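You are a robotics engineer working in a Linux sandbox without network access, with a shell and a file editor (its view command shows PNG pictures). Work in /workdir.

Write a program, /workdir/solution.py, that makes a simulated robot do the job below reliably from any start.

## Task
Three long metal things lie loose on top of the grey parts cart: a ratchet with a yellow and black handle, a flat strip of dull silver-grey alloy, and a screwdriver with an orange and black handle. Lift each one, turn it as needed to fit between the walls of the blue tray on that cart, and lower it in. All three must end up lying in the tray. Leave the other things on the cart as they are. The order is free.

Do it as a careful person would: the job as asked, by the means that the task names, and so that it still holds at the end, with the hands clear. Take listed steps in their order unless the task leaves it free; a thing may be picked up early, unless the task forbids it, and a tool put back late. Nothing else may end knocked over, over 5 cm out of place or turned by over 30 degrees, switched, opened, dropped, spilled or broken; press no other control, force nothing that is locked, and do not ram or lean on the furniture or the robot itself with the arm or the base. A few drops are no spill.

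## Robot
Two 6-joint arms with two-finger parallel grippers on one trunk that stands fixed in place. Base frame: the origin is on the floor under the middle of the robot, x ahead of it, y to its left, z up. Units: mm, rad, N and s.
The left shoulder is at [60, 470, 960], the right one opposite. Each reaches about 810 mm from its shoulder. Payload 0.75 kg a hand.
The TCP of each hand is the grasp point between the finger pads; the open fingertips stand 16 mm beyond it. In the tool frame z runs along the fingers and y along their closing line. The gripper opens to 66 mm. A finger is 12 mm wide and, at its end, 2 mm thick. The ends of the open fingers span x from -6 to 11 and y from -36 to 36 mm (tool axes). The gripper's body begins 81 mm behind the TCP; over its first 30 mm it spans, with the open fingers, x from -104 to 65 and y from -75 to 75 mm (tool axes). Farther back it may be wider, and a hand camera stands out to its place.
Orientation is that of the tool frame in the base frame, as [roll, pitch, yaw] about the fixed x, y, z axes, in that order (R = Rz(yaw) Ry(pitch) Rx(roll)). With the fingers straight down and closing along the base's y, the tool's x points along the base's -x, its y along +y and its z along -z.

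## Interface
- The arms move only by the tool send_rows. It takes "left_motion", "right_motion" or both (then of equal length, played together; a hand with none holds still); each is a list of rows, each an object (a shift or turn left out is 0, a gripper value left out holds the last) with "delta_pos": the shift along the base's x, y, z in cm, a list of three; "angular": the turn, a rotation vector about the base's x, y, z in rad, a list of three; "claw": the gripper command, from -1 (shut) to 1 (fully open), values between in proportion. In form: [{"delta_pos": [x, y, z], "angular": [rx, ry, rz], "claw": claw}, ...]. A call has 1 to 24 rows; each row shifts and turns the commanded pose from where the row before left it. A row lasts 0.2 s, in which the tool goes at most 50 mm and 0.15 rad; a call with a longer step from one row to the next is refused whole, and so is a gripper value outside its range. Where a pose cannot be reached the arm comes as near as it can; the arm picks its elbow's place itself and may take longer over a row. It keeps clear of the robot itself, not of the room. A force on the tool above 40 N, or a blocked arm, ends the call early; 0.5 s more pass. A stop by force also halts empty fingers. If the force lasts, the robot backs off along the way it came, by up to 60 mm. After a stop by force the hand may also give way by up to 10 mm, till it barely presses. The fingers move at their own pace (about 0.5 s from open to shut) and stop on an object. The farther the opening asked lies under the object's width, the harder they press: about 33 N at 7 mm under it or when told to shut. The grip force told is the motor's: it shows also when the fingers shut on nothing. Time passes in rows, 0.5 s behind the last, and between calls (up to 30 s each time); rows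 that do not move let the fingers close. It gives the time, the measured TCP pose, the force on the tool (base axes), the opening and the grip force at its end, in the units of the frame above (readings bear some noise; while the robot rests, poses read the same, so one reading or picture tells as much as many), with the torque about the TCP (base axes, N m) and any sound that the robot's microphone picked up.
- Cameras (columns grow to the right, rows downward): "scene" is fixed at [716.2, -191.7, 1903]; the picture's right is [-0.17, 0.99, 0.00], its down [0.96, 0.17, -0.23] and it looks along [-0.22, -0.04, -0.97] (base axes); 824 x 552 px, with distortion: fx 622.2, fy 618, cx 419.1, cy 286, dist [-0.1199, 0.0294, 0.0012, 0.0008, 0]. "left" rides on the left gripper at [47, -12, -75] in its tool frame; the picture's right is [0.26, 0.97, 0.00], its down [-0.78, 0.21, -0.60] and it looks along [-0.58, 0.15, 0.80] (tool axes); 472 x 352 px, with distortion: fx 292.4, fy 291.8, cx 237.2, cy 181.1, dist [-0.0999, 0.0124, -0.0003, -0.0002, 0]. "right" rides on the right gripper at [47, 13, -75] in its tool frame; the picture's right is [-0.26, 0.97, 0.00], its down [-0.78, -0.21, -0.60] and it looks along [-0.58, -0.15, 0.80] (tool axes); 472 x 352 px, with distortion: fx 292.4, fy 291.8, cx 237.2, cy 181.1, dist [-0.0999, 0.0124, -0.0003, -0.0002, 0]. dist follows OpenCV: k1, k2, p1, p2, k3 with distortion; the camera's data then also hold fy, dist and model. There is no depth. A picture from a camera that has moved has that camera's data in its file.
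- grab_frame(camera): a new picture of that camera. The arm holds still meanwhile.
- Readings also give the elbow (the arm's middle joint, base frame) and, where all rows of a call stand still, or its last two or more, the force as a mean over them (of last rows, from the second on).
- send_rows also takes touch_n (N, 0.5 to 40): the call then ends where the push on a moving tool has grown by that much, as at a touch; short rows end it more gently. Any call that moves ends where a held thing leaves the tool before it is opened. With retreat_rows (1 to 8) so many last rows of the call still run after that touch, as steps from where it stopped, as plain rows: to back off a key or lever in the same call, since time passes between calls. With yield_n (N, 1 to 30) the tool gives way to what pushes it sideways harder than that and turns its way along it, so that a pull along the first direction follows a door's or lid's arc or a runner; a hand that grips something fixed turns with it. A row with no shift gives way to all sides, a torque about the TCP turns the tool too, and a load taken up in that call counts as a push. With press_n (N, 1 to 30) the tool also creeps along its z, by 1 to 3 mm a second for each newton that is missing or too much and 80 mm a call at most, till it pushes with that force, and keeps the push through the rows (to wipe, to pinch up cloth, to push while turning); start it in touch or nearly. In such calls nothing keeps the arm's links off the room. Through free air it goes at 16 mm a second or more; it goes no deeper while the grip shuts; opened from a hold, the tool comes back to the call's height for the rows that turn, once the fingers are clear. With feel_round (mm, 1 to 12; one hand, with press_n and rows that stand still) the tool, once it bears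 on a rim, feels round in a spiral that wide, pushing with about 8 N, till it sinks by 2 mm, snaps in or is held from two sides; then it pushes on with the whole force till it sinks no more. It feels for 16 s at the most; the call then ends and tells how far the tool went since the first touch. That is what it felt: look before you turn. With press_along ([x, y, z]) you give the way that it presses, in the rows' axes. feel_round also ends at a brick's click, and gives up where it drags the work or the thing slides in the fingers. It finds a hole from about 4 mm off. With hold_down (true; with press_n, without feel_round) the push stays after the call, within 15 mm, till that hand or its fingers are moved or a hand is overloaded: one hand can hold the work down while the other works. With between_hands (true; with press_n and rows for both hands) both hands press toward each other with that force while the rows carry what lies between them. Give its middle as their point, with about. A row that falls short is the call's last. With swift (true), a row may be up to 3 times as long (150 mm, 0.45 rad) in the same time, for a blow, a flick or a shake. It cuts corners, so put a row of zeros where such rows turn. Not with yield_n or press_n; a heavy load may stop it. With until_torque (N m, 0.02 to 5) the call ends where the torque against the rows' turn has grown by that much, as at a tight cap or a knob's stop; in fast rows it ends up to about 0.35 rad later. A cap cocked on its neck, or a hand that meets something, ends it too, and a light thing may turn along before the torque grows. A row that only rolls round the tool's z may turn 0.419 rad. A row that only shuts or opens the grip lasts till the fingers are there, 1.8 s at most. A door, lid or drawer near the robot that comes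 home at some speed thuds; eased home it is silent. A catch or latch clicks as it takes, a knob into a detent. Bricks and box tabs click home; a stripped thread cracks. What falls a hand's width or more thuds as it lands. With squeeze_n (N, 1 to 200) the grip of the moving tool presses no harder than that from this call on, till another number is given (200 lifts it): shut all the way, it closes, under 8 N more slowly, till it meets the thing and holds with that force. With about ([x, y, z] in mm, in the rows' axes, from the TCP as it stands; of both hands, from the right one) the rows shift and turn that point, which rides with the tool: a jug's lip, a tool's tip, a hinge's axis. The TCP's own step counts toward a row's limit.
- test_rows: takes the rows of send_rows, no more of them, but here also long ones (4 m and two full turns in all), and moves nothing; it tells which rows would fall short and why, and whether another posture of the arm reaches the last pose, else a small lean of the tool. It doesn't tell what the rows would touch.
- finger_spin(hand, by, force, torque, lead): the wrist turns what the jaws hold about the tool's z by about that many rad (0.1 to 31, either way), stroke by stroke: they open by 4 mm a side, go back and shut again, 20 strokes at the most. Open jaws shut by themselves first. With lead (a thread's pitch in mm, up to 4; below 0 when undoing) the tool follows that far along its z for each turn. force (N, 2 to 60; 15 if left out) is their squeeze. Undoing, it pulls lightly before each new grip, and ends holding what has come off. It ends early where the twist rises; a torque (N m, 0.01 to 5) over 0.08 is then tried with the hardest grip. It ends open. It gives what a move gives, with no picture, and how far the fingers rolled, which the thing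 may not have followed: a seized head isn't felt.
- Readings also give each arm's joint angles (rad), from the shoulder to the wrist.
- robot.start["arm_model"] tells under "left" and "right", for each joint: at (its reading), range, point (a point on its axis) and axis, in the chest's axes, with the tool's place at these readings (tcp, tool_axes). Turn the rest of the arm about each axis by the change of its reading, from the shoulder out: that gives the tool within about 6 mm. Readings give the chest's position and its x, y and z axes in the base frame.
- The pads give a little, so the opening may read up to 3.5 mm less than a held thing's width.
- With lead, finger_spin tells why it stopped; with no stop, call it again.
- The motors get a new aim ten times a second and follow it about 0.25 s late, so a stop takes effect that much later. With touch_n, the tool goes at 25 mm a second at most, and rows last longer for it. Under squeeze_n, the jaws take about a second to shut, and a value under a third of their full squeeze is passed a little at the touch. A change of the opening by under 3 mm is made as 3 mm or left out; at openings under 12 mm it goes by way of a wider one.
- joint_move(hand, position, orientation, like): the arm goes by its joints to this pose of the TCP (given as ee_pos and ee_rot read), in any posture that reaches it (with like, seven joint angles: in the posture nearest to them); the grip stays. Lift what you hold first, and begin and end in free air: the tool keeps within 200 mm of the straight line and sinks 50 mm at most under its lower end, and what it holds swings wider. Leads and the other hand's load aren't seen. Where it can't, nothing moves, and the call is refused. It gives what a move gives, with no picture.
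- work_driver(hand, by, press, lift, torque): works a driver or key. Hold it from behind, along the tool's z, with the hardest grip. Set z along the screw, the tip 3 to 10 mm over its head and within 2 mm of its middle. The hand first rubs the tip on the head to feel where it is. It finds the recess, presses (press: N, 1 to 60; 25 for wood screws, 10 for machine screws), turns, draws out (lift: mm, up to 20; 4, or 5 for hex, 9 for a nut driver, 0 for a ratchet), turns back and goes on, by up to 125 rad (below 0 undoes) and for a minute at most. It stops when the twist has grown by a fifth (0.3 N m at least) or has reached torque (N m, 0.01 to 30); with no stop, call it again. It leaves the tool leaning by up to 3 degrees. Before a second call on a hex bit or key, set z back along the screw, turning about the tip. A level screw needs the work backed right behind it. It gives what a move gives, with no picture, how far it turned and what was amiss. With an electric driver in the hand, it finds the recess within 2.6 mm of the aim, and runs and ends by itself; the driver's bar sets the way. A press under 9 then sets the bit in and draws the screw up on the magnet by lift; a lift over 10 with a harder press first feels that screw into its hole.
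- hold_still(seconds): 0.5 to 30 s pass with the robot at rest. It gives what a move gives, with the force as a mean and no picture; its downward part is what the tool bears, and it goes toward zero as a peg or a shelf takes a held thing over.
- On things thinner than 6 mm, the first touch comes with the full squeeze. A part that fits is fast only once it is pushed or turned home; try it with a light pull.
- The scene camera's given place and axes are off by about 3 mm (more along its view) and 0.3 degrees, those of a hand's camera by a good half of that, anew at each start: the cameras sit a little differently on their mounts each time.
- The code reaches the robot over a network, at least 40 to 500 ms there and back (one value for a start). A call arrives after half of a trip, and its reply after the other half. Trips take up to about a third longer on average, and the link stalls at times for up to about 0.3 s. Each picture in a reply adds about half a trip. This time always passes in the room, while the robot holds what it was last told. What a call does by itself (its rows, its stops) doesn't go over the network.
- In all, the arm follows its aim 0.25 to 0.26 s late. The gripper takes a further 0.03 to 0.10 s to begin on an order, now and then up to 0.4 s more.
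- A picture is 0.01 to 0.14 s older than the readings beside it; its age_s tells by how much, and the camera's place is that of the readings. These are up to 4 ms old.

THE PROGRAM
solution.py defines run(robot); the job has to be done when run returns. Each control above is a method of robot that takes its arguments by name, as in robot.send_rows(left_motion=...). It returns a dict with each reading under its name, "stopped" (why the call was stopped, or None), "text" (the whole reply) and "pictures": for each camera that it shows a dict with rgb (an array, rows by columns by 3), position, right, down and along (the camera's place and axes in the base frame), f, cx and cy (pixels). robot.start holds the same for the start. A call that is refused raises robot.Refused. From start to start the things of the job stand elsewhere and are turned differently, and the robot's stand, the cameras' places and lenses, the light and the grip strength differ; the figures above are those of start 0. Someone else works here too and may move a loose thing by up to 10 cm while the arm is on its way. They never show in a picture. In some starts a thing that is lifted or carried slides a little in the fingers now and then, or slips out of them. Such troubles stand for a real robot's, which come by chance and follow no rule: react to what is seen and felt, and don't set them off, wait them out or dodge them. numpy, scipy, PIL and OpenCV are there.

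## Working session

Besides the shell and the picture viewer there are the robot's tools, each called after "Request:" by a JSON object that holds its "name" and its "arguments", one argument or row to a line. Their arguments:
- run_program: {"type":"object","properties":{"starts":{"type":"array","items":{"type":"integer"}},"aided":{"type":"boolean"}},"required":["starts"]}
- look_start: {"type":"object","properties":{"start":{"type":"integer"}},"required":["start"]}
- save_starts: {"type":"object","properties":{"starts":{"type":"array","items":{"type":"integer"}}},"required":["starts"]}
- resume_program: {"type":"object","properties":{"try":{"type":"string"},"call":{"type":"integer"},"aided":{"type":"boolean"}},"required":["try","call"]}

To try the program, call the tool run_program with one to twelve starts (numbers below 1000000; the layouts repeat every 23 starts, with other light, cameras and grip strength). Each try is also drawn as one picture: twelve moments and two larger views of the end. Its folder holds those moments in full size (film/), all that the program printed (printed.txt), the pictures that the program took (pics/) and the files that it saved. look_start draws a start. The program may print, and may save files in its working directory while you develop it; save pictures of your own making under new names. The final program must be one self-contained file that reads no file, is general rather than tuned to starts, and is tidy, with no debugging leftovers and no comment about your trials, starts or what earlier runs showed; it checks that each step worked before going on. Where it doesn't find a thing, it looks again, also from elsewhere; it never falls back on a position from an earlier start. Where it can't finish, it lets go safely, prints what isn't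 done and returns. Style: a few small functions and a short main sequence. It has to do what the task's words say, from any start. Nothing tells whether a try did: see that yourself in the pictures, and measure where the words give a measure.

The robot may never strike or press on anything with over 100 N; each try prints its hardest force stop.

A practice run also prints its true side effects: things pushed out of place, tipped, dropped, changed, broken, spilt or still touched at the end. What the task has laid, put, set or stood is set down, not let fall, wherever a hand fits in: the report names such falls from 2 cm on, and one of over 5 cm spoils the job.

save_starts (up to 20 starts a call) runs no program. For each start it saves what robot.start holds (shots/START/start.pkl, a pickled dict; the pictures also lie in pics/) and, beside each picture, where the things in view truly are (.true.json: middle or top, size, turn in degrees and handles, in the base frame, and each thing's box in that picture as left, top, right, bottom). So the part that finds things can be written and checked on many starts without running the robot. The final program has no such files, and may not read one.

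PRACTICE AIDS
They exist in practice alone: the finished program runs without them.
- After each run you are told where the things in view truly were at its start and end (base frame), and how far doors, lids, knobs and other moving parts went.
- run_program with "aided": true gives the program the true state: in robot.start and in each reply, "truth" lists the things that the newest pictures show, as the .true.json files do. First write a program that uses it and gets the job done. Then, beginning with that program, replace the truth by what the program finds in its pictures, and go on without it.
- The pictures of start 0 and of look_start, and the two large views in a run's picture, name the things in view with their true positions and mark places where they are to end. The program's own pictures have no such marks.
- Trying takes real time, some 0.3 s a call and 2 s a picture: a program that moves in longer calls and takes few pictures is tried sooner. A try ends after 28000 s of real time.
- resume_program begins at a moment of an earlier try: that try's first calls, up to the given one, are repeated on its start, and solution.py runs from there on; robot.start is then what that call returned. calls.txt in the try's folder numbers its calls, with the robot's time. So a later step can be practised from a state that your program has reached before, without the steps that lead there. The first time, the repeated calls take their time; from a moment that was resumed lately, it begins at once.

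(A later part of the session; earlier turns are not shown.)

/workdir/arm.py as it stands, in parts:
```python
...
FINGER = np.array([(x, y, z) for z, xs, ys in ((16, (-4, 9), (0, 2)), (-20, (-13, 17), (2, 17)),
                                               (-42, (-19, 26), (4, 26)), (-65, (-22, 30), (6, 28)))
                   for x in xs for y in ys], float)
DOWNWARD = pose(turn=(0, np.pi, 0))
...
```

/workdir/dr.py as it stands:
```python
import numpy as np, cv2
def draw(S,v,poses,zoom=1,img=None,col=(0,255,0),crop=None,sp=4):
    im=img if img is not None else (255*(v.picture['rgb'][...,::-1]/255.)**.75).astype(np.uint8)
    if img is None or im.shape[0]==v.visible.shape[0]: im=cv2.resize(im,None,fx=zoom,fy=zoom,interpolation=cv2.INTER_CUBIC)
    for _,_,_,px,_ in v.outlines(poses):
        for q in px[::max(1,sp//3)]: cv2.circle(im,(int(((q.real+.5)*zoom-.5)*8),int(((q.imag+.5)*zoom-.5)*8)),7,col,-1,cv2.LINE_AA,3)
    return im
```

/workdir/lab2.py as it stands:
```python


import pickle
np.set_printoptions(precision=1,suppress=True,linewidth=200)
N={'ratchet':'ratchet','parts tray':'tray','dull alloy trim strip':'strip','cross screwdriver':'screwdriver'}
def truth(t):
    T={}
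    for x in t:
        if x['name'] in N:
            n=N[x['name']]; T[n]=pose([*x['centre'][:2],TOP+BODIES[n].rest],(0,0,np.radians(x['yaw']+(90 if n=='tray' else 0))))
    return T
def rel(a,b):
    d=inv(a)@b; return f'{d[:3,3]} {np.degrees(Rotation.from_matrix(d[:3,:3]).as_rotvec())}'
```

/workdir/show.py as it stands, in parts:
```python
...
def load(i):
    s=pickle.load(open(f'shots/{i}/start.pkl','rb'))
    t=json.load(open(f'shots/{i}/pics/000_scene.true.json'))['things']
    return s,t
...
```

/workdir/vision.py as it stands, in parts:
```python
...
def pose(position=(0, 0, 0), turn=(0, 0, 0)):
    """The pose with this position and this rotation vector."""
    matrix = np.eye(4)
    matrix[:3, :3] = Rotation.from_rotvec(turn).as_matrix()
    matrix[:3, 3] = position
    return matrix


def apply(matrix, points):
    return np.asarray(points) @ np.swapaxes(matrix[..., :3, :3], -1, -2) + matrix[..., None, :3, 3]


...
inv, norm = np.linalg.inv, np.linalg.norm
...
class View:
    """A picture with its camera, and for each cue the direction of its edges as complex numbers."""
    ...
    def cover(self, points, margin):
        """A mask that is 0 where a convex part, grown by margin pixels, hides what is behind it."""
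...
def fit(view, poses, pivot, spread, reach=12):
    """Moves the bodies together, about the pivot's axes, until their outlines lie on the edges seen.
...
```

```bash
cd /workdir && export OMP_NUM_THREADS=1 && python3 -c "
import cv2,numpy as np
d='runs/006_start14/'
rows=[]
for n in ('screwdriver-60','screwdriver-35','screwdriver-10','ratchet25'):
    rows.append(np.hstack([cv2.imread(d+f'x_{n}_{z}.jpg') for z in ('45','0','None','up')]))
d='runs/006_start3/'
rows.append(np.hstack([cv2.imread(d+f'x_strip-45_{z}.jpg') for z in ('45','0','None','up')]))
cv2.imwrite('r.png',np.vstack(rows))
"; cat runs/006_start14/printed.txt | cut -c1-220
```

```text
== ratchet -40 22
STOP None time: 11.2
left_ee_pos: [303.7, 420.4, 1061.5]
left_ee_rot: [-3.135, -0.007, -3.14]
left_force: [12.1, -3.2, 3.9]
left_moment: [0.03, -0.35, 0.04]
left_finger_gap: 66.0
left_finger_force: 0.0
left_joi
  at [ 2.3 -8.  69.2] [ 3.6  1.1 -1.6] read [-2.4 -1.3 69.6] [0.3 0.7 0.3] cmd [ 0.  0. 75.] 0.01
  at [-4.2  2.5 22. ] [-0.1  2.1  0. ] read [-9.9  4.2 21.1] [-2.7  1.5  2.1] cmd [-2.4  6.5 50.4] 0.04
  at [-0.5  2.3 21.1] [-0.2  0.3  0.1] read [-5.7  3.4 19.9] [-2.8 -0.4  2.4] cmd [ 1.9  4.1 48.5] 0.04
  at [ 0.8 -3.1 12.6] [-0.2 -0.8 -0.4] read [-4.3  0.1 10.1] [-2.8 -1.7  2.4] cmd [ 2.8  0.9 27.5] 0.08
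  at [ 1.8 -2.5  9.8] [-0.2 -1.7 -1.1] read [-2.4 -0.2  7.8] [-2.8 -2.4  2.4] cmd [2.1 3.  8.8] 0.07
  gap 0.0 20.8
  up 0.0 [ 2.1 -3.1 64. ] [(0, [788.0, 821.0])]
== ratchet -8 22
  at [-3.4 -2.9 75.9] [-0.6 -1.5 -2.3] read [-4.6 -4.4 77.5] [-2.6 -0.8  4.2] cmd [-4.1 -2.6 72.1] 0.5
  at [-3.7  0.8 41.5] [ 0.   0.1 -0.5] read [-5.2 -1.3 43.5] [-1.8  0.7  6.2] cmd [-1.4 -0.5 41. ] 0.44
  at [-1.2  0.6 19.5] [-0.1  0.5  0.3] read [-3.3 -1.7 22.2] [-1.8  1.1  6.9] cmd [ 2.2 -1.6 19.5] 0.41
  at [ 1.  -0.6  5.4] [ 0.2 -0.2 -0.2] read [ 2.1 -3.   5.2] [-1.9 -0.1  6.7] cmd [ 3.3 -2.6  0.1] 0.42
  at [ 1.2 -0.1  1.7] [ 0.3 -0.4 -0.4] read [ 2.7 -3.  -1.1] [-2.  -0.7  6.8] cmd [  2.2  -2.5 -11.3] 0.44
  gap 22.3 28.7
  up 22.3 [-7.5 -1.  45.6] [(26, [787.0, 905.0])]
== ratchet 25 22
  at [ 3.3 -3.2 75.4] [-0.4 -1.   1.7] read [ 1.1 -5.2 78.4] [-2.3 -0.4  8. ] cmd [ 1.5 -4.5 72.1] 0.48
  at [ 3.2 -0.3 41.6] [ 0.  -0.8 -0.8] read [-4.3 -4.2 47.8] [-1.9  0.3  6.3] cmd [-2.4 -2.7 41.7] 0.48
  at [ 3.2  0.3 17.8] [ 0.1  0.2 -0. ] read [-7.4 -3.8 24.6] [-1.9  1.3  7.1] cmd [-6.  -3.5 20.2] 0.4
  at [ 2.9 -2.2  1.4] [ 0.4  0.3 -0.2] read [-10.1  -6.2   8. ] [-1.9  1.4  7.1] cmd [-9.5 -4.8  2.5] 0.33
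  at [ 0.2 -1.4 -5.6] [ 0.3 -0.2  0. ] read [-14.1  -5.2   0.1] [-2.1  0.8  7.1] cmd [-12.8  -3.3  -5. ] 0.28
  gap 14.6 29.4
  up 14.6 [-7.3 -1.3 47.9] [(1, [843.0, 878.0])]
== ratchet 50 22
  at [-2.1  1.4 76.7] [-0.5 -0.8  0.9] read [-12.8  -2.8  88. ] [-2.4  0.7  7.9] cmd [-12.8  -3.2  81.2] 0.48
  at [-0.6 -0.8 46. ] [0.3 0.3 0.2] read [-12.7  -4.9  56.3] [-1.7  1.7  7. ] cmd [-11.3  -5.5  49.5] 0.39
  at [ 1.  -2.6 22.8] [ 0.2 -0.1 -0. ] read [-11.9  -6.4  31.8] [-2.   1.2  6.5] cmd [-11.4  -5.6  23.5] 0.34
  at [-0.2 -1.6  2.3] [ 0.4  0.2 -0.4] read [-13.7  -5.8   8.5] [-1.9  1.1  6.4] cmd [-13.1  -4.1   0.7] 0.28
  at [ 1.4 -1.2 -5.6] [0.2 0.2 0.4] read [-13.2  -4.8  -0.3] [-2.2  1.   6.8] cmd [-13.3  -2.8  -7.7] 0.25
  gap 14.6 29.4
  up 14.6 [-5.1  1.4 48.5] [(22, [783.0, 889.0])]
== screwdriver -60 0
  at [ -8.2 -29.8  98.9] [-1.5 -2.5  0.5] read [  6.  -36.4  79.2] [-0.8 -3.2  7.3] cmd [  4.6 -35.4  72.8] 0.26
  at [-7.8 -2.4 42.2] [-0.9  0.  -0.8] read [11.8 -8.3 23. ] [-0.2 -0.8  6.6] cmd [ 9.8 -4.3 19.3] 0.24
  at [-1.7  6.  20.1] [ 0.5 -0.1 -0.1] read [18.7 -1.6  4. ] [ 1.  -0.6  7.1] cmd [17.4 -0.6 -2.8] 0.27
  at [ 0.5  8.6 15. ] [ 2.4  0.1 -0. ] read [19.9  1.4  0. ] [ 2.8 -0.4  7.1] cmd [ 20.   -6.2 -23. ] 0.25
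STOP stopped in row 5 (right hand): the force on the tool passed its limit at 40 N (the readings are from after the stop); the commanded pose is now the measured one time: 134.8
left_ee_pos: [303.3, 420.4, 1061.4]
left_ee_rot: [-3.137, -0.007, -3.14]
left_force: [-0.6, 1.2, -0.4]
left_moment: [-0.1, 0.04, -0.01]
left_finger_gap: 66.0
left_finger_force: 0.0
left_jo
  at [ 0.1  9.2 14.9] [ 2.3  0.1 -0.2] read [19.7  1.9  0.1] [ 2.9 -0.3  7.1] cmd [19.7  1.9  0.1] 0.24
  gap 31.0 29.1
  up 31.0 [ 0.9  7.7 79.4] [(6, [852.0, 886.0])]
== screwdriver -35 0
  at [16.1  4.8 68.6] [ 0.1 -2.9  1.8] read [18.9  0.4 68.4] [ 1.4 -0.5  7.6] cmd [20.3 -3.3 60.4] 0.44
  at [ 2.9 -1.3 46.4] [ 0.2 -0.2 -0.3] read [ 5.7 -4.5 46.5] [1.3 1.8 5.6] cmd [ 3.7 -9.4 37.4] 0.43
  at [-0.  -2.3 17.7] [ 0.   0.7 -0.5] read [ 0.7 -5.1 18.6] [1.3 2.2 5.6] cmd [-0.2 -7.9 11.2] 0.44
  at [-1.3  1.3  2.9] [ 0.9  0.7 -0.3] read [-0.4 -0.8  4.5] [1.5 1.8 6.3] cmd [-0.9 -5.1 -6.5] 0.41
  at [-1.   2.7 -1.7] [ 0.8  0.  -1.4] read [-0.4  1.2 -0.1] [1.5 1.2 6.4] cmd [  0.3  -6.2 -15.5] 0.54
  gap 30.1 28.9
  up 29.8 [-2.2 -6.8 49.8] [(18, [836.0, 877.0])]
== screwdriver -10 0
  at [-2.6  6.  84.2] [ 1.5 -1.7  1.6] read [ 0.2  4.1 85.3] [1.5 1.  7.5] cmd [ 2.5  1.2 76.1] 0.46
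  at [ 1.1 -1.1 44.1] [0.2 0.2 0.4] read [ 2.4 -2.4 45.2] [0.2 2.5 6.2] cmd [ 4.  -4.7 36.8] 0.47
  at [ 1.9  1.2 20. ] [0.1 0.4 0. ] read [ 2.3 -0.2 21.5] [-0.3  2.5  5.6] cmd [ 1.9 -3.8 12.8] 0.41
  at [-1.3  3.1  6.1] [2.  0.4 0.2] read [-0.9  2.   7.4] [0.7 2.2 5.7] cmd [-0.7 -5.3 -7.1] 0.4
  at [-0.9  4.8  0.5] [1.8 0.6 0. ] read [-0.6  3.7  2.2] [0.4 1.7 6. ] cmd [  0.6  -8.6 -19.2] 0.4
  gap 25.1 28.8
  up 25.1 [ -1.7 -11.3  47. ] [(16, [834.0, 874.0])]
```

View /workdir/start0/pics/000_scene.png

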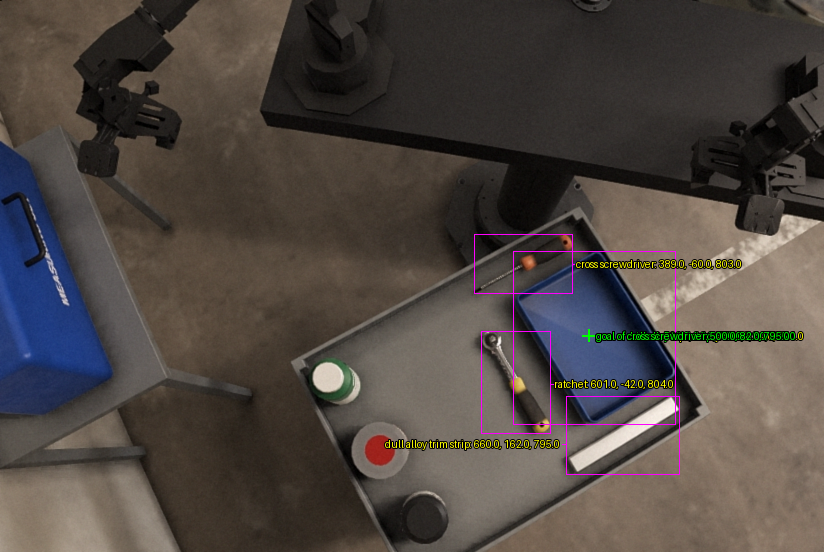

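View /workdir/r.png

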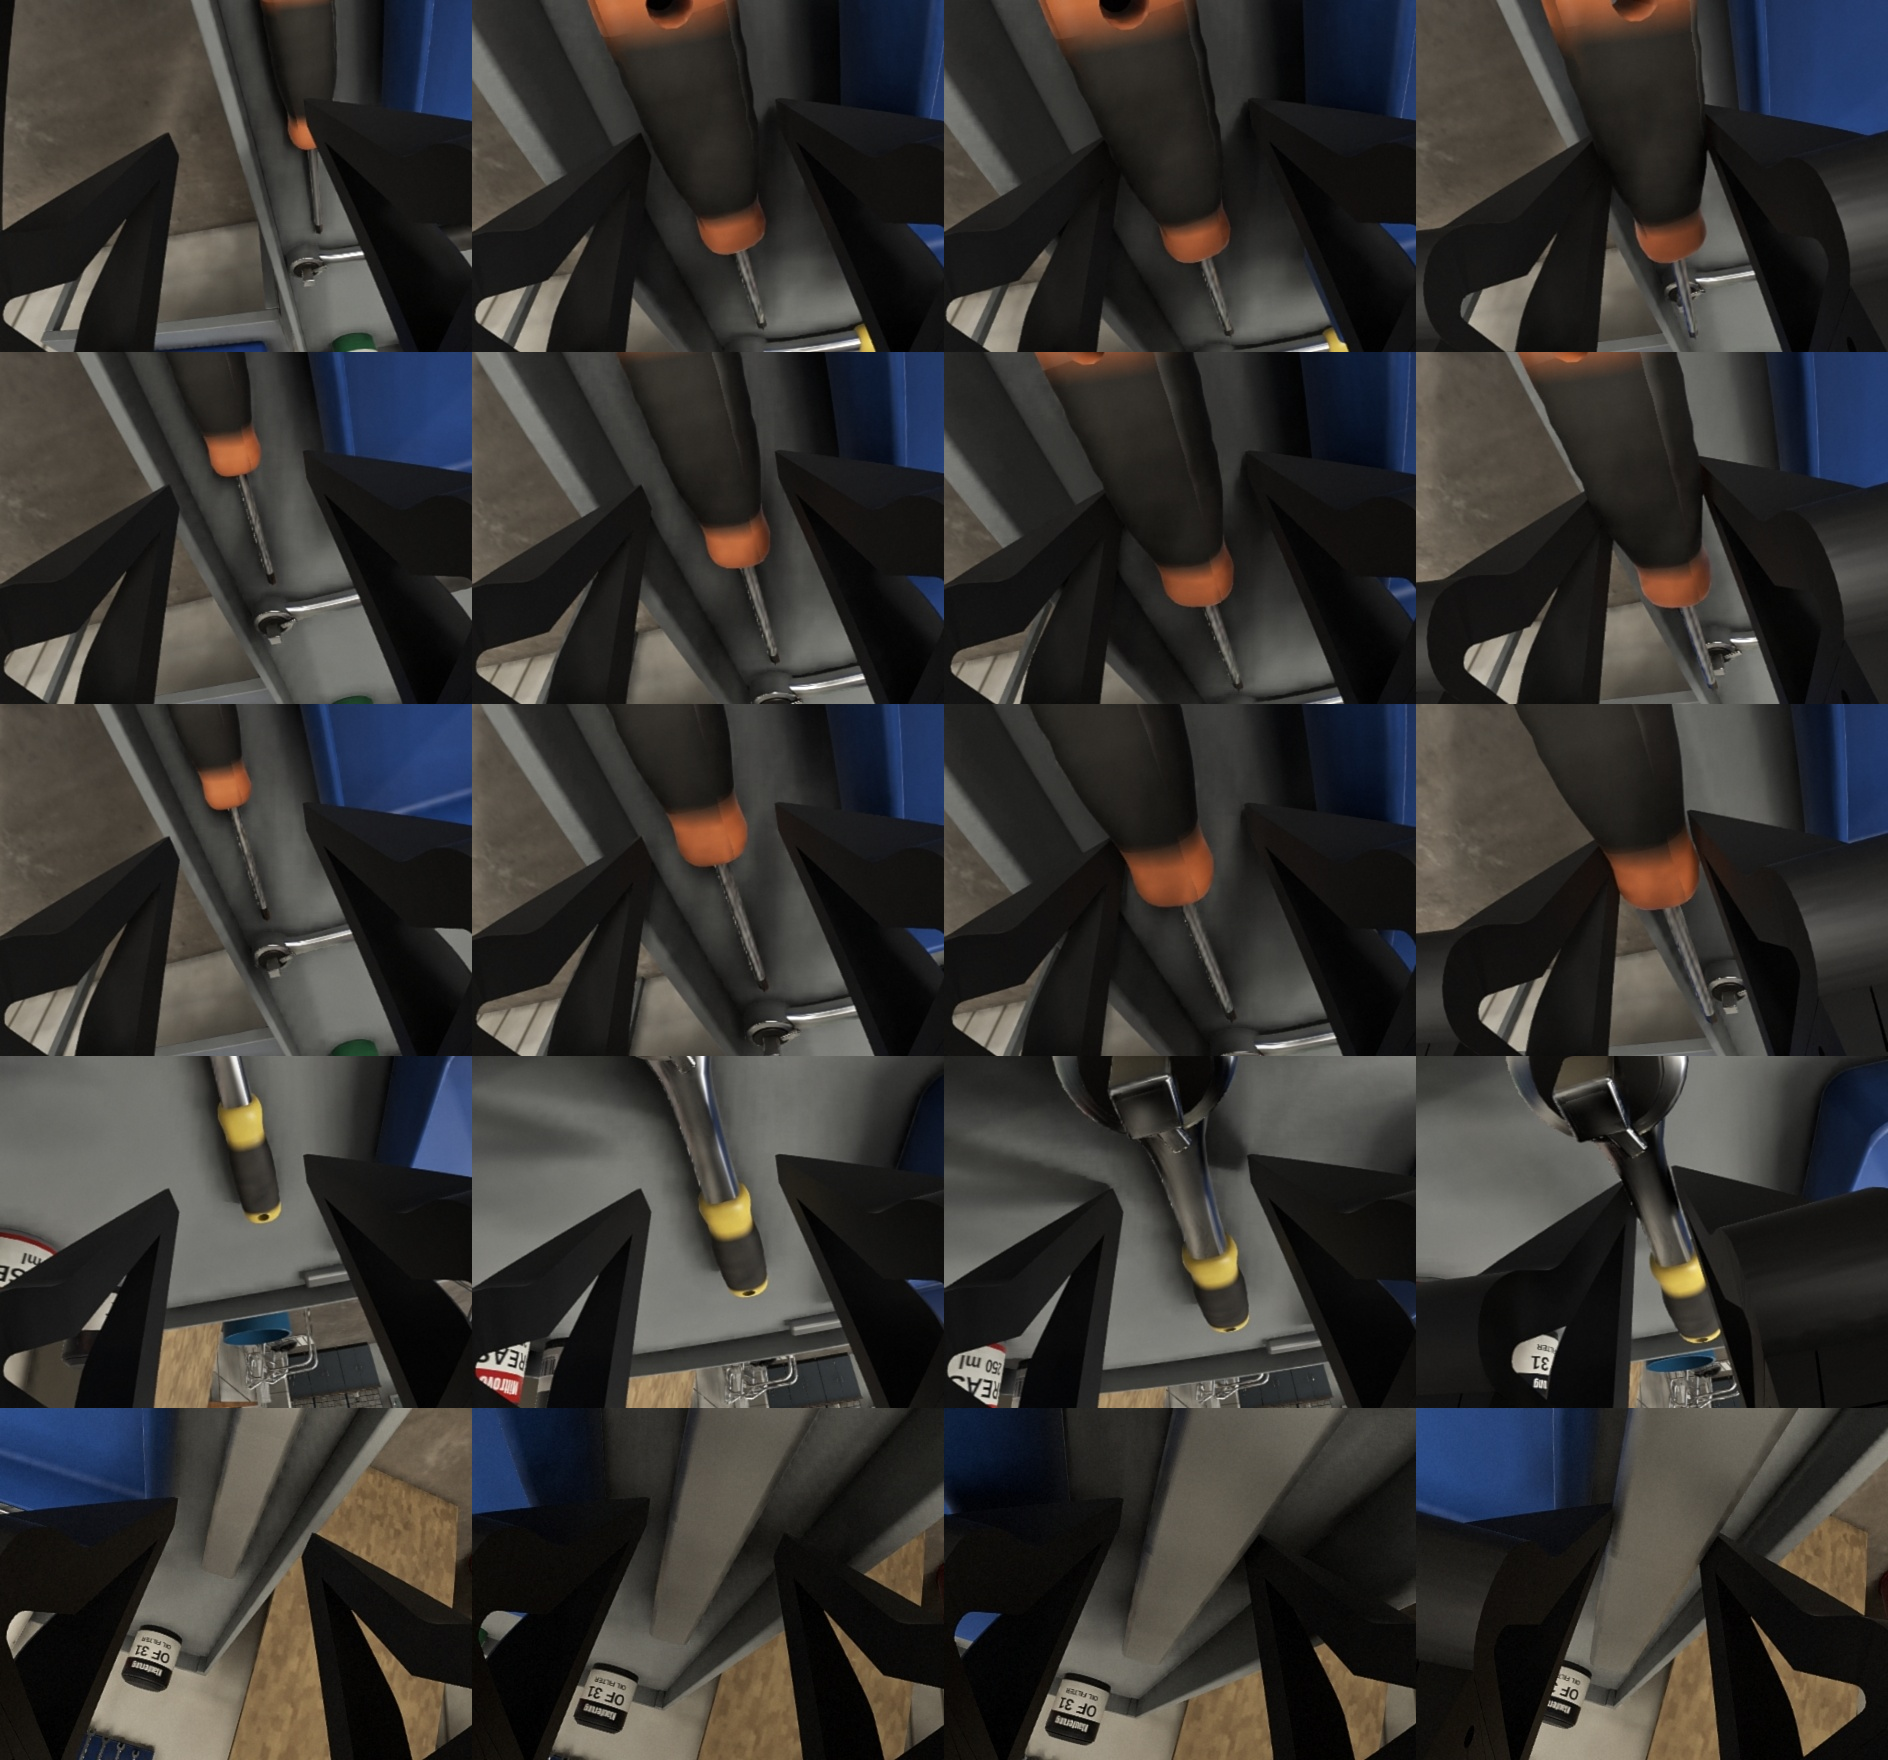

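```bash
cd /workdir && ls runs/006_start14/pics | head -100 | tr '\n' ' '; echo; cat runs/006_start14/pics/$(ls runs/006_start14/pics | grep json | sed -n 8p); echo; head -30 runs/006_start14/calls.txt | cut -c1-200; cat data.py cal.py; python3 -c "
import json;print(json.load(open('shots/14/pics/000_scene.true.json')))"
```

```text
000_left.json 000_left.png 000_right.json 000_right.png 000_scene.json 000_scene.png 008_right.json 008_right.png 010_right.json 010_right.png 013_right.json 013_right.png 015_right.json 015_right.png 017_right.json 017_right.png 021_right.json 021_right.png 026_right.json 026_right.png 031_right.json 031_right.png 034_right.json 034_right.png 036_right.json 036_right.png 038_right.json 038_right.png 041_right.json 041_right.png 045_right.json 045_right.png 050_right.json 050_right.png 055_right.json 055_right.png 057_right.json 057_right.png 060_right.json 060_right.png 062_right.json 062_right.png 064_right.json 064_right.png 068_right.json 068_right.png 073_right.json 073_right.png 078_right.json 078_right.png 080_right.json 080_right.png 083_right.json 083_right.png 085_right.json 085_right.png 088_right.json 088_right.png 092_right.json 092_right.png 097_right.json 097_right.png 102_right.json 102_right.png 104_right.json 104_right.png 107_right.json 107_right.png 109_right.json 109_right.png 111_right.json 111_right.png 115_right.json 115_right.png 119_right.json 119_right.png 124_right.json 124_right.png 126_right.json 126_right.png 129_right.json 129_right.png 131_right.json 131_right.png 133_right.json 133_right.png 137_right.json 137_right.png 141_right.json 141_right.png 146_right.json 146_right.png 148_right.json 148_right.png 150_right.json 150_right.png 153_right.json 153_right.png 155_right.json 155_right.png 
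{"position": [543.1, -128.9, 865.1], "right": [-0.5397, 0.8399, 0.0573], "down": [0.4366, 0.221, 0.8721], "along": [0.7198, 0.4957, -0.486], "f": 292.4, "cx": 237.2, "cy": 181.1, "fy": 291.8, "dist": [-0.0999, 0.0124, -0.0003, -0.0002, 0], "model": "radial", "age_s": 0.034}
1 2.3 s send_rows
2 4.6 s send_rows
3 6.0 s send_rows
4 11.2 s send_rows
5 12.7 s send_rows
6 13.0 s grab_frame
7 15.6 s send_rows
8 15.9 s grab_frame
9 17.6 s send_rows
10 17.8 s grab_frame
11 19.7 s send_rows
12 20.0 s grab_frame
13 21.8 s send_rows
14 22.1 s grab_frame
15 23.6 s send_rows
16 26.6 s send_rows
17 26.8 s grab_frame
18 30.5 s send_rows
19 32.1 s send_rows
20 34.2 s send_rows
21 34.5 s grab_frame
22 35.8 s send_rows
23 37.5 s send_rows
24 38.9 s send_rows
25 39.1 s grab_frame
26 41.7 s send_rows
27 42.0 s grab_frame
28 44.0 s send_rows
29 44.2 s grab_frame
30 46.0 s send_rows
import pickle, vision as S
from th import *
D=[]
for run in ('runs/005_start10','runs/005_start20','runs/005_start2'):
    L=pickle.load(open(run+'/log.pkl','rb')); T=truth(L[-1][2]['truth'])
    for tag,c,r,last in L:
        if c is None: continue
        T.update(truth(r.get('truth',[])))
        if c=='scene': continue
        v=View(r['pictures'][c]); tool=toolpose(last,c); mask(v,tool,last[c+'_finger_gap'])
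        U=dict(T); C=T['tray']@pose(turn=(0,0,-np.pi/2))
        U['strip']=C@pose((38.5,175,7)); U['screwdriver']=C@pose((41,-175,15))
        if abs((inv(C)@T['ratchet'])[1,3])<5: U['ratchet']=C@pose((160,0.5,12),(0,0,-np.pi/2))
        m,_=fit(v,U,pose(tool[:3,3]),(6,6,6,.04,.04,.04),50)
        D.append([tag,v,tool,U,m])
from data import *
par=dict(rim=0,rimz=44,bot=0,botz=2,rad=12,sw=15,sl=109,sz=6.5,rf=.8,rq=2.6,r1=-78,r2=-20,r3=6,rc=12,rg=14.5,rs=7,sf=.9,sq=2.4,s1=-80,s2=-24,s3=2,sc=13.5,sg=16.5,ss=3,st=102)
def setp(p):
    B=S.BODIES; globals().update(p)
    B['tray']=Body(0,[('blue',np.vstack([slab(130+rim,90+rim,[rimz],rad),slab(130-bot,90-bot,[botz],rad)]))])
    B['strip']=Body(7,[('bright',slab(sl,sw,[sz]))])
    B['ratchet']=Body(12, [
        ('yellow', rod([(-99.5, 6), (-96, 12), (-89, 15), (r1, 15)], rf,rq)),
        ('dark', rod([(r1, rg), (-45, rg), (r2, rc-.5)], rf,rq)),
        ('yellow', rod([(r2, rc-.5), (r3-10, rc+.3), (r3-3, rc-1), (r3, rc-4)], rf,rq)),
        ('edge', rod([(r3, rs), (68, rs)], 0.6)),
        ('edge', slab(17, 17, [-5, 5], 17) + (83, 0, 0))])
    B['screwdriver']=Body(15, [
        ('orange', rod([(-102, 7), (-98, 14), (-91, 17), (s1, 17)], sf,sq)),
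        ('dark', rod([(s1, sg+.2), (-50, sg-.2), (s2, sc-.7)], sf,sq)),
        ('orange', rod([(s2, sc-.7), (s3-11, sc+.5), (s3-4, sc-1), (s3, 8)], sf,sq)),
        ('edge', rod([(s3, ss), (st, ss)]))])
def ev(p,sel,upd=False):
    setp(p); tot=[]
    for d in D:
        tag,v,tool,U,m=d
        if sel not in tag: continue
        m2,s_=fit(v,{k:m@q for k,q in U.items()},pose(tool[:3,3]),(3,3,3,.012,.012,.012),8)
        tot.append([s_[k] for k in ('tray','cart','strip','ratchet','screwdriver')])
    return np.mean(tot,0)
def table():
    np.set_printoptions(precision=1); setp(par)
    for d in D:
        tag,v,tool,U,m=d; d[4],_=fit(v,U,pose(tool[:3,3]),(7,7,5,.04,.04,.03),50)
    for i in range(16):
        print(f'{D[i][0]:9s}',*[f'{(inv(m)@tool)[:3,3]-tool[:3,3]} {np.degrees(Rotation.from_matrix(inv(m)[:3,:3]).as_rotvec())} |' for tag,v,tool,U,m in D[i::16]])
np.set_printoptions(precision=3)
for sel,k,vals in (('','bot',(-1,0,1,2)),('','rimz',(43,44,45)),('ra1','rf',(.7,.8,.9)),('ra1','rq',(2,2.6,3.5)),('ra1','r1',(-81,-78,-75)),('ra1','r2',(-23,-20,-17)),('ra','r3',(4,6,8,10)),('ra1','rc',(11,12,13)),('ra1','rg',(13.7,14.5,15.3)),('ra7','rs',(6,7,8)),
  ('sd','sq',(2,2.4,3)),('sd','s2',(-27,-24,-21)),('sd','s3',(-2,0,2,4)),('sd','sc',(12.7,13.5,14.3)),('sd','sg',(15.7,16.5,17.3)),('sd','ss',(2.5,3,3.5)),('strip','sw',(14.5,15,15.5))):
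    r=[ev({**par,k:x},sel) for x in vals]; par[k]=vals[np.argmax(np.sum(r,1))]; print(k,vals,np.sum(r,1),par[k],flush=True)
table()
{'time_s': 0.0, 'things': [{'name': 'ratchet', 'centre': [578.0, -111.0, 804.0], 'size': [199.0, 34.0, 32.0], 'yaw': -136.0, 'tilt': 0, 'foot_top_z': [788.0, 821.0], 'handles': [[616.0, -74.0, 800.0]], 'box': [239, 203, 295, 352]}, {'name': 'parts tray', 'centre': [467.0, 5.0, 811.0], 'size': [180.0, 260.0, 45.0], 'yaw': -46.0, 'tilt': 0, 'foot_top_z': [788.0, 833.0], 'box': [294, 185, 473, 409]}, {'name': 'dull alloy trim strip', 'centre': [621.0, 97.0, 795.0], 'size': [220.0, 32.0, 14.0], 'yaw': -46.0, 'tilt': 0, 'foot_top_z': [788.0, 802.0], 'box': [241, 398, 416, 456]}, {'name': 'cross screwdriver', 'centre': [369.0, -146.0, 803.0], 'size': [204.0, 34.0, 31.0], 'yaw': -46.0, 'tilt': 0, 'foot_top_z': [788.0, 819.0], 'handles': [[330.0, -105.0, 803.0]], 'box': [309, 153, 459, 190]}]}
```

```bash
cd /workdir && export OMP_NUM_THREADS=1 && cat > ld.py <<'E'
import json, cv2, numpy as np, glob
def pic(run,i):
    f=glob.glob(f'runs/{run}/pics/{i:03d}_*.png')[0] if isinstance(i,int) else f'runs/{run}/pics/{i}.png'
    p=json.load(open(f[:-3]+'json')); p['rgb']=cv2.imread(f)[...,::-1].copy(); return p
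def up(p,z=2,g=.7): return cv2.resize((255*(p['rgb'][...,::-1]/255.)**g).astype(np.uint8),None,fx=z,fy=z,interpolation=cv2.INTER_CUBIC)
E
python3 -c "
from ld import *
r='006_start14'
a=[up(pic(r,i)) for i in (21,45,68,73)]
b=[up(pic(r,i),5)[1000:1500,1100:2044] for i in (119,141)]
cv2.imwrite('r.png',np.vstack([np.hstack(a[:2]),np.hstack(a[2:]),np.hstack(b)]))
"
```

```text
(no output)
```

View /workdir/r.png

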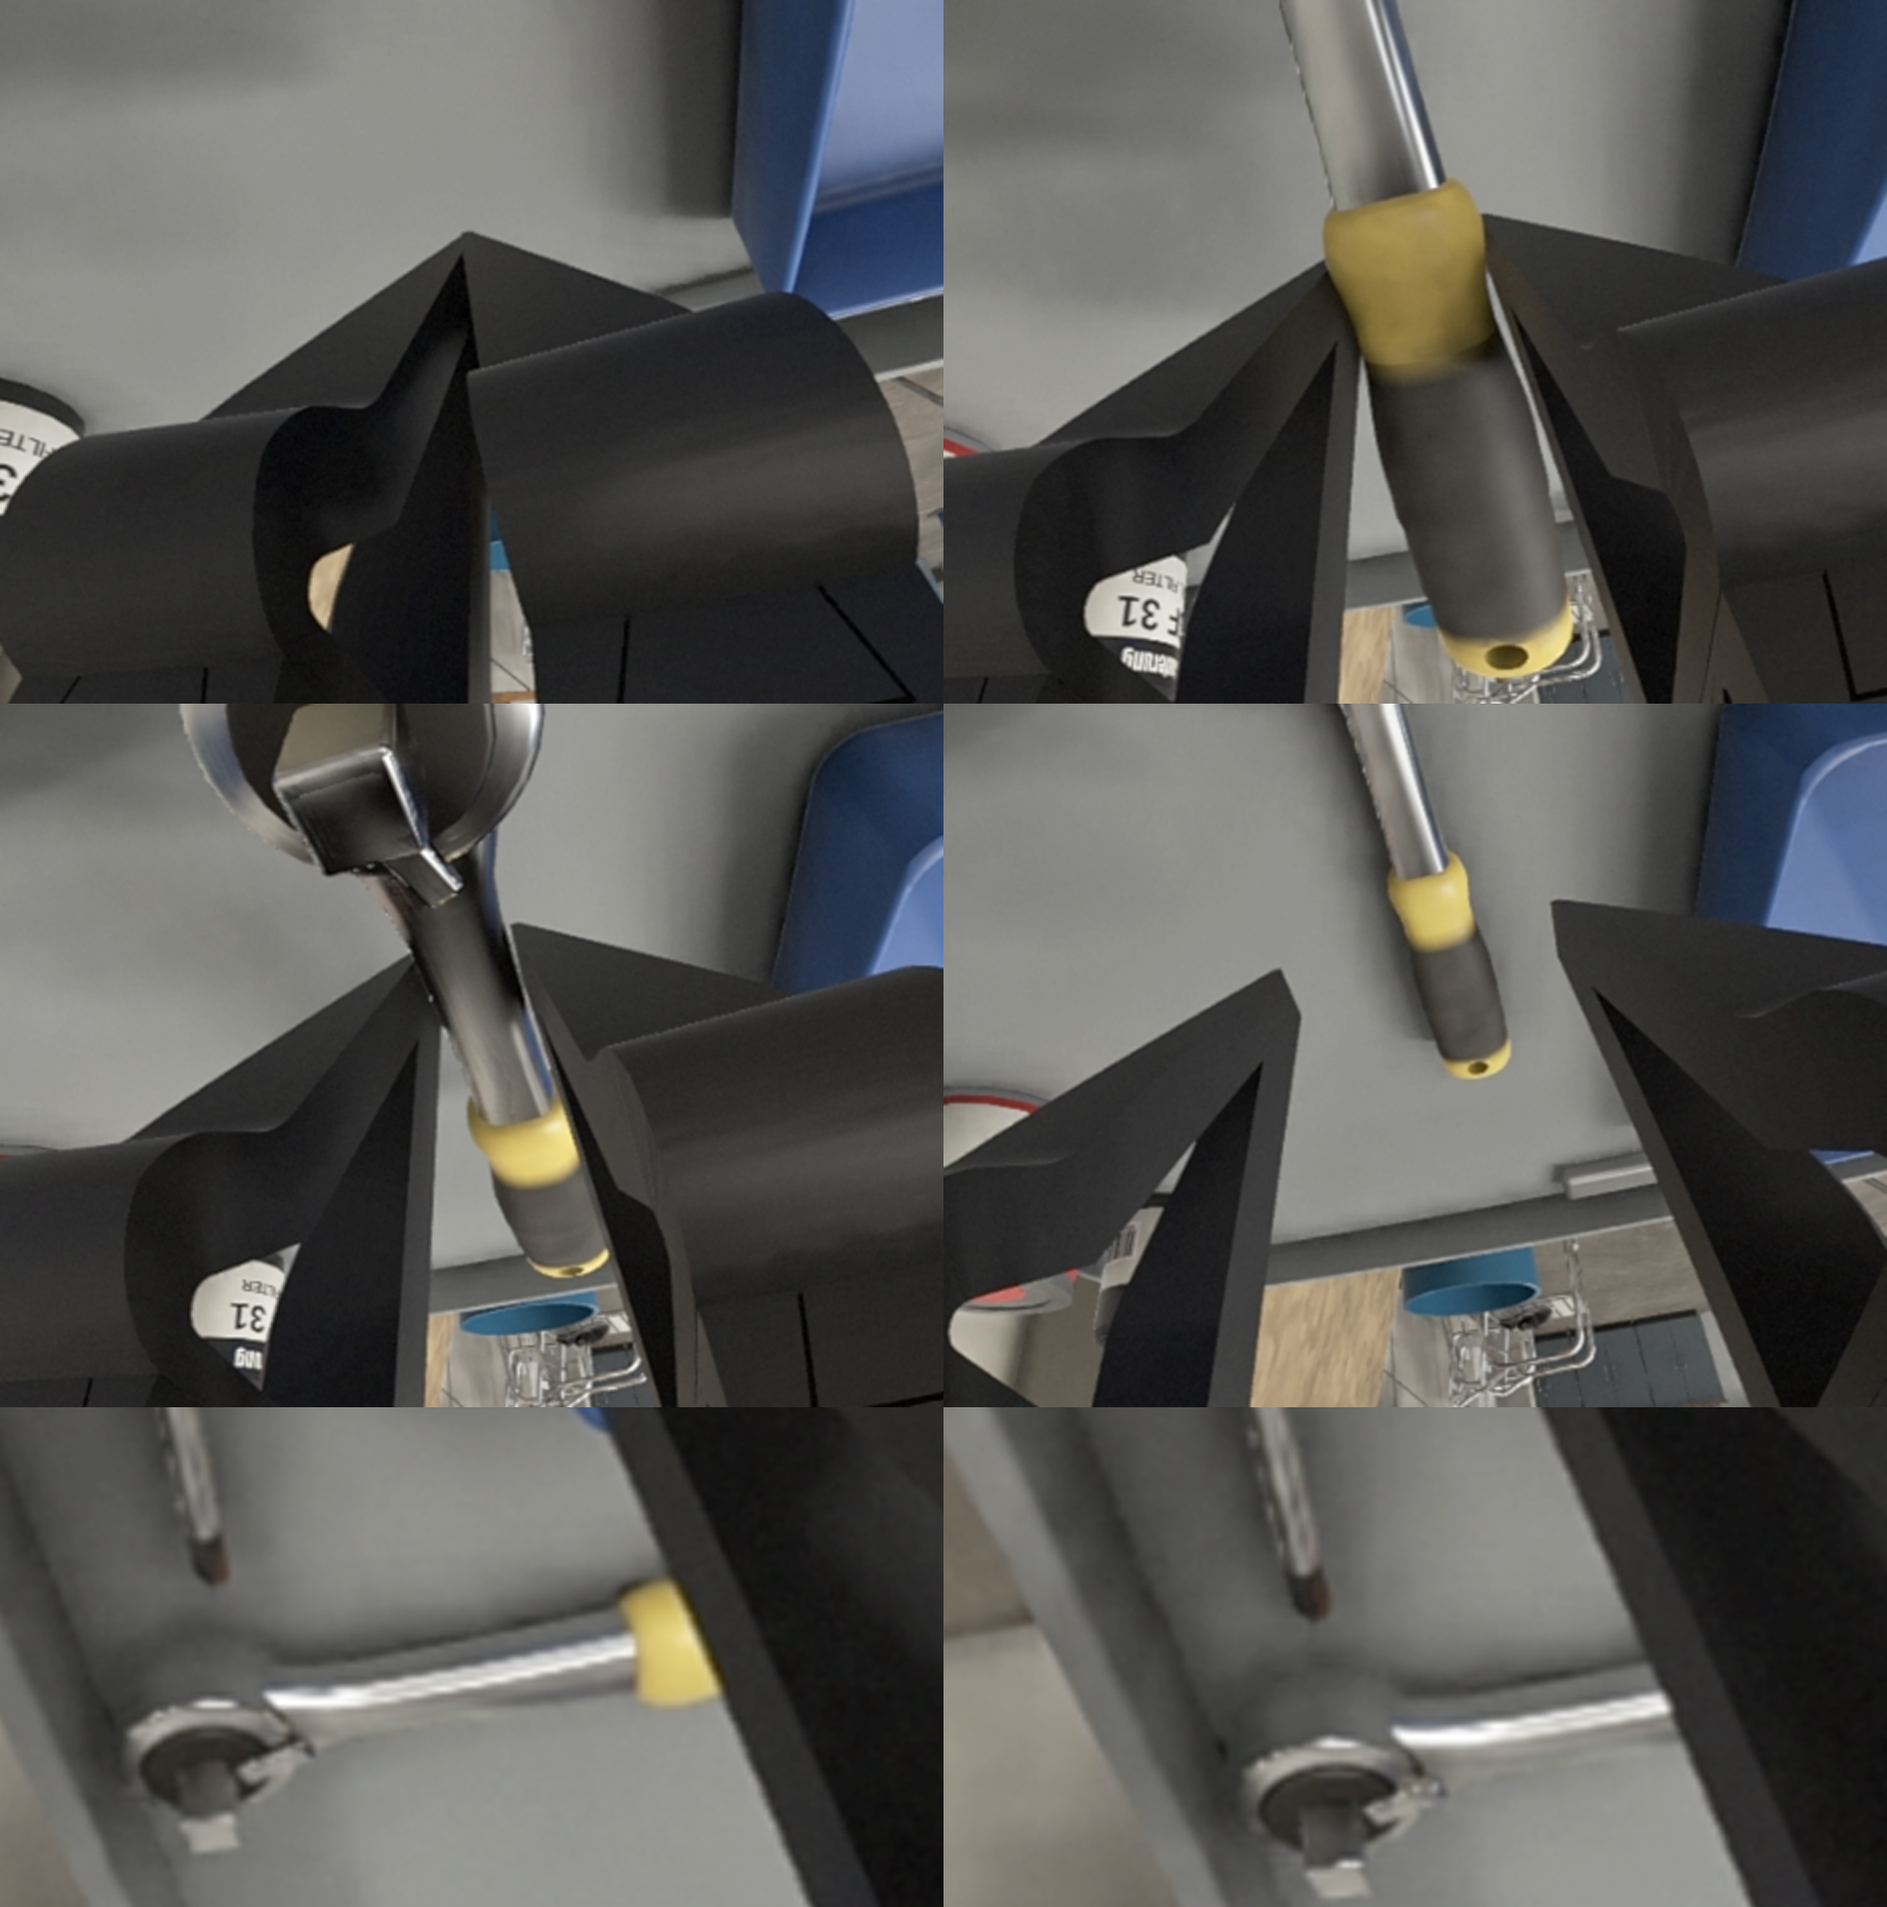

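```bash
cd /workdir && export OMP_NUM_THREADS=1 && cat >> ld.py <<'E'
CAM={'left':([47,-12,-75],[[.26,.97,0],[-.78,.21,-.6],[-.58,.15,.8]]),'right':([47,13,-75],[[-.26,.97,0],[-.78,-.21,-.6],[-.58,-.15,.8]])}
def toolof(p,side):
    c,A=CAM[side]; u,_,vt=np.linalg.svd(np.array(A).T); C=np.eye(4); C[:3,:3]=u@vt; C[:3,3]=c
    P=np.eye(4); P[:3,:3]=np.array([p['right'],p['down'],p['along']]).T; P[:3,3]=p['position']; return P@np.linalg.inv(C)
E
cat > t5.py <<'E'
exec(open('vision.py').read()+open('arm.py').read()+open('lab2.py').read())
from ld import *
from dr import draw
ims=[]
for run,i,side,n,s,flip,pitch,gap in (('006_start14',45,'right','ratchet',-8,1,22,22.3),('006_start14',68,'right','ratchet',25,1,22,14.6),('006_start14',92,'right','ratchet',50,1,22,14.6),('006_start14',115,'right','screwdriver',-45,0,0,31),('006_start14',137,'right','screwdriver',-35,0,0,30),('006_start14',155,'right','screwdriver',-10,0,0,46)):
    p=pic(run,i); v=View(p); T=toolof(p,side)
    for sign in (-1,1): v.visible&=v.cover(apply(T,(FINGER+(0,gap/2,0))*(1,sign,1)),6)
    G=pose((s,0,6),(0,0,np.pi*flip))@pose(turn=(0,-np.radians(pitch),0))@DOWNWARD
    P=T@inv(G)
    for sc in (1,.3):
        m,ma=fit(v,{n:P},P@pose((s,0,0)),sc*np.array([10,2,4,0.01,.2,.03]),round(60*sc)); P=m@P
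    print(n,s,rel(P,T@inv(pose(turn=(0,0,np.pi*flip))@pose(turn=(0,-np.radians(pitch),0))@DOWNWARD)),ma)
    ims.append(cv2.resize(draw(None,v,{n:P},2),None,fx=.66,fy=.66,interpolation=cv2.INTER_AREA))
cv2.imwrite('r.png',np.vstack([np.hstack(ims[:3]),np.hstack(ims[3:])]))
E
python3 t5.py
```

```text
ratchet -8 [-13.2  -0.1   8.6] [  0.  -25.1   0.5] {'ratchet': np.float64(0.31659327346894817)}
ratchet 25 [33.9  1.5  9.9] [ 0.  -6.1 -0.9] {'ratchet': np.float64(0.29248326423515025)}
ratchet 50 [51.8  1.2  3.8] [-0.  -2.1  0.9] {'ratchet': np.float64(0.14744877645962984)}
screwdriver -45 [-41.9  -0.4   4.5] [0.  1.6 3.3] {'screwdriver': np.float64(0.5118330315388577)}
screwdriver -35 [-36.3  -1.    1. ] [-0.  -0.3 -1.2] {'screwdriver': np.float64(0.6018058837141148)}
screwdriver -10 [-13.7   3.6   6. ] [ 0.  -3.9 -1.7] {'screwdriver': np.float64(0.5620303280159719)}
```

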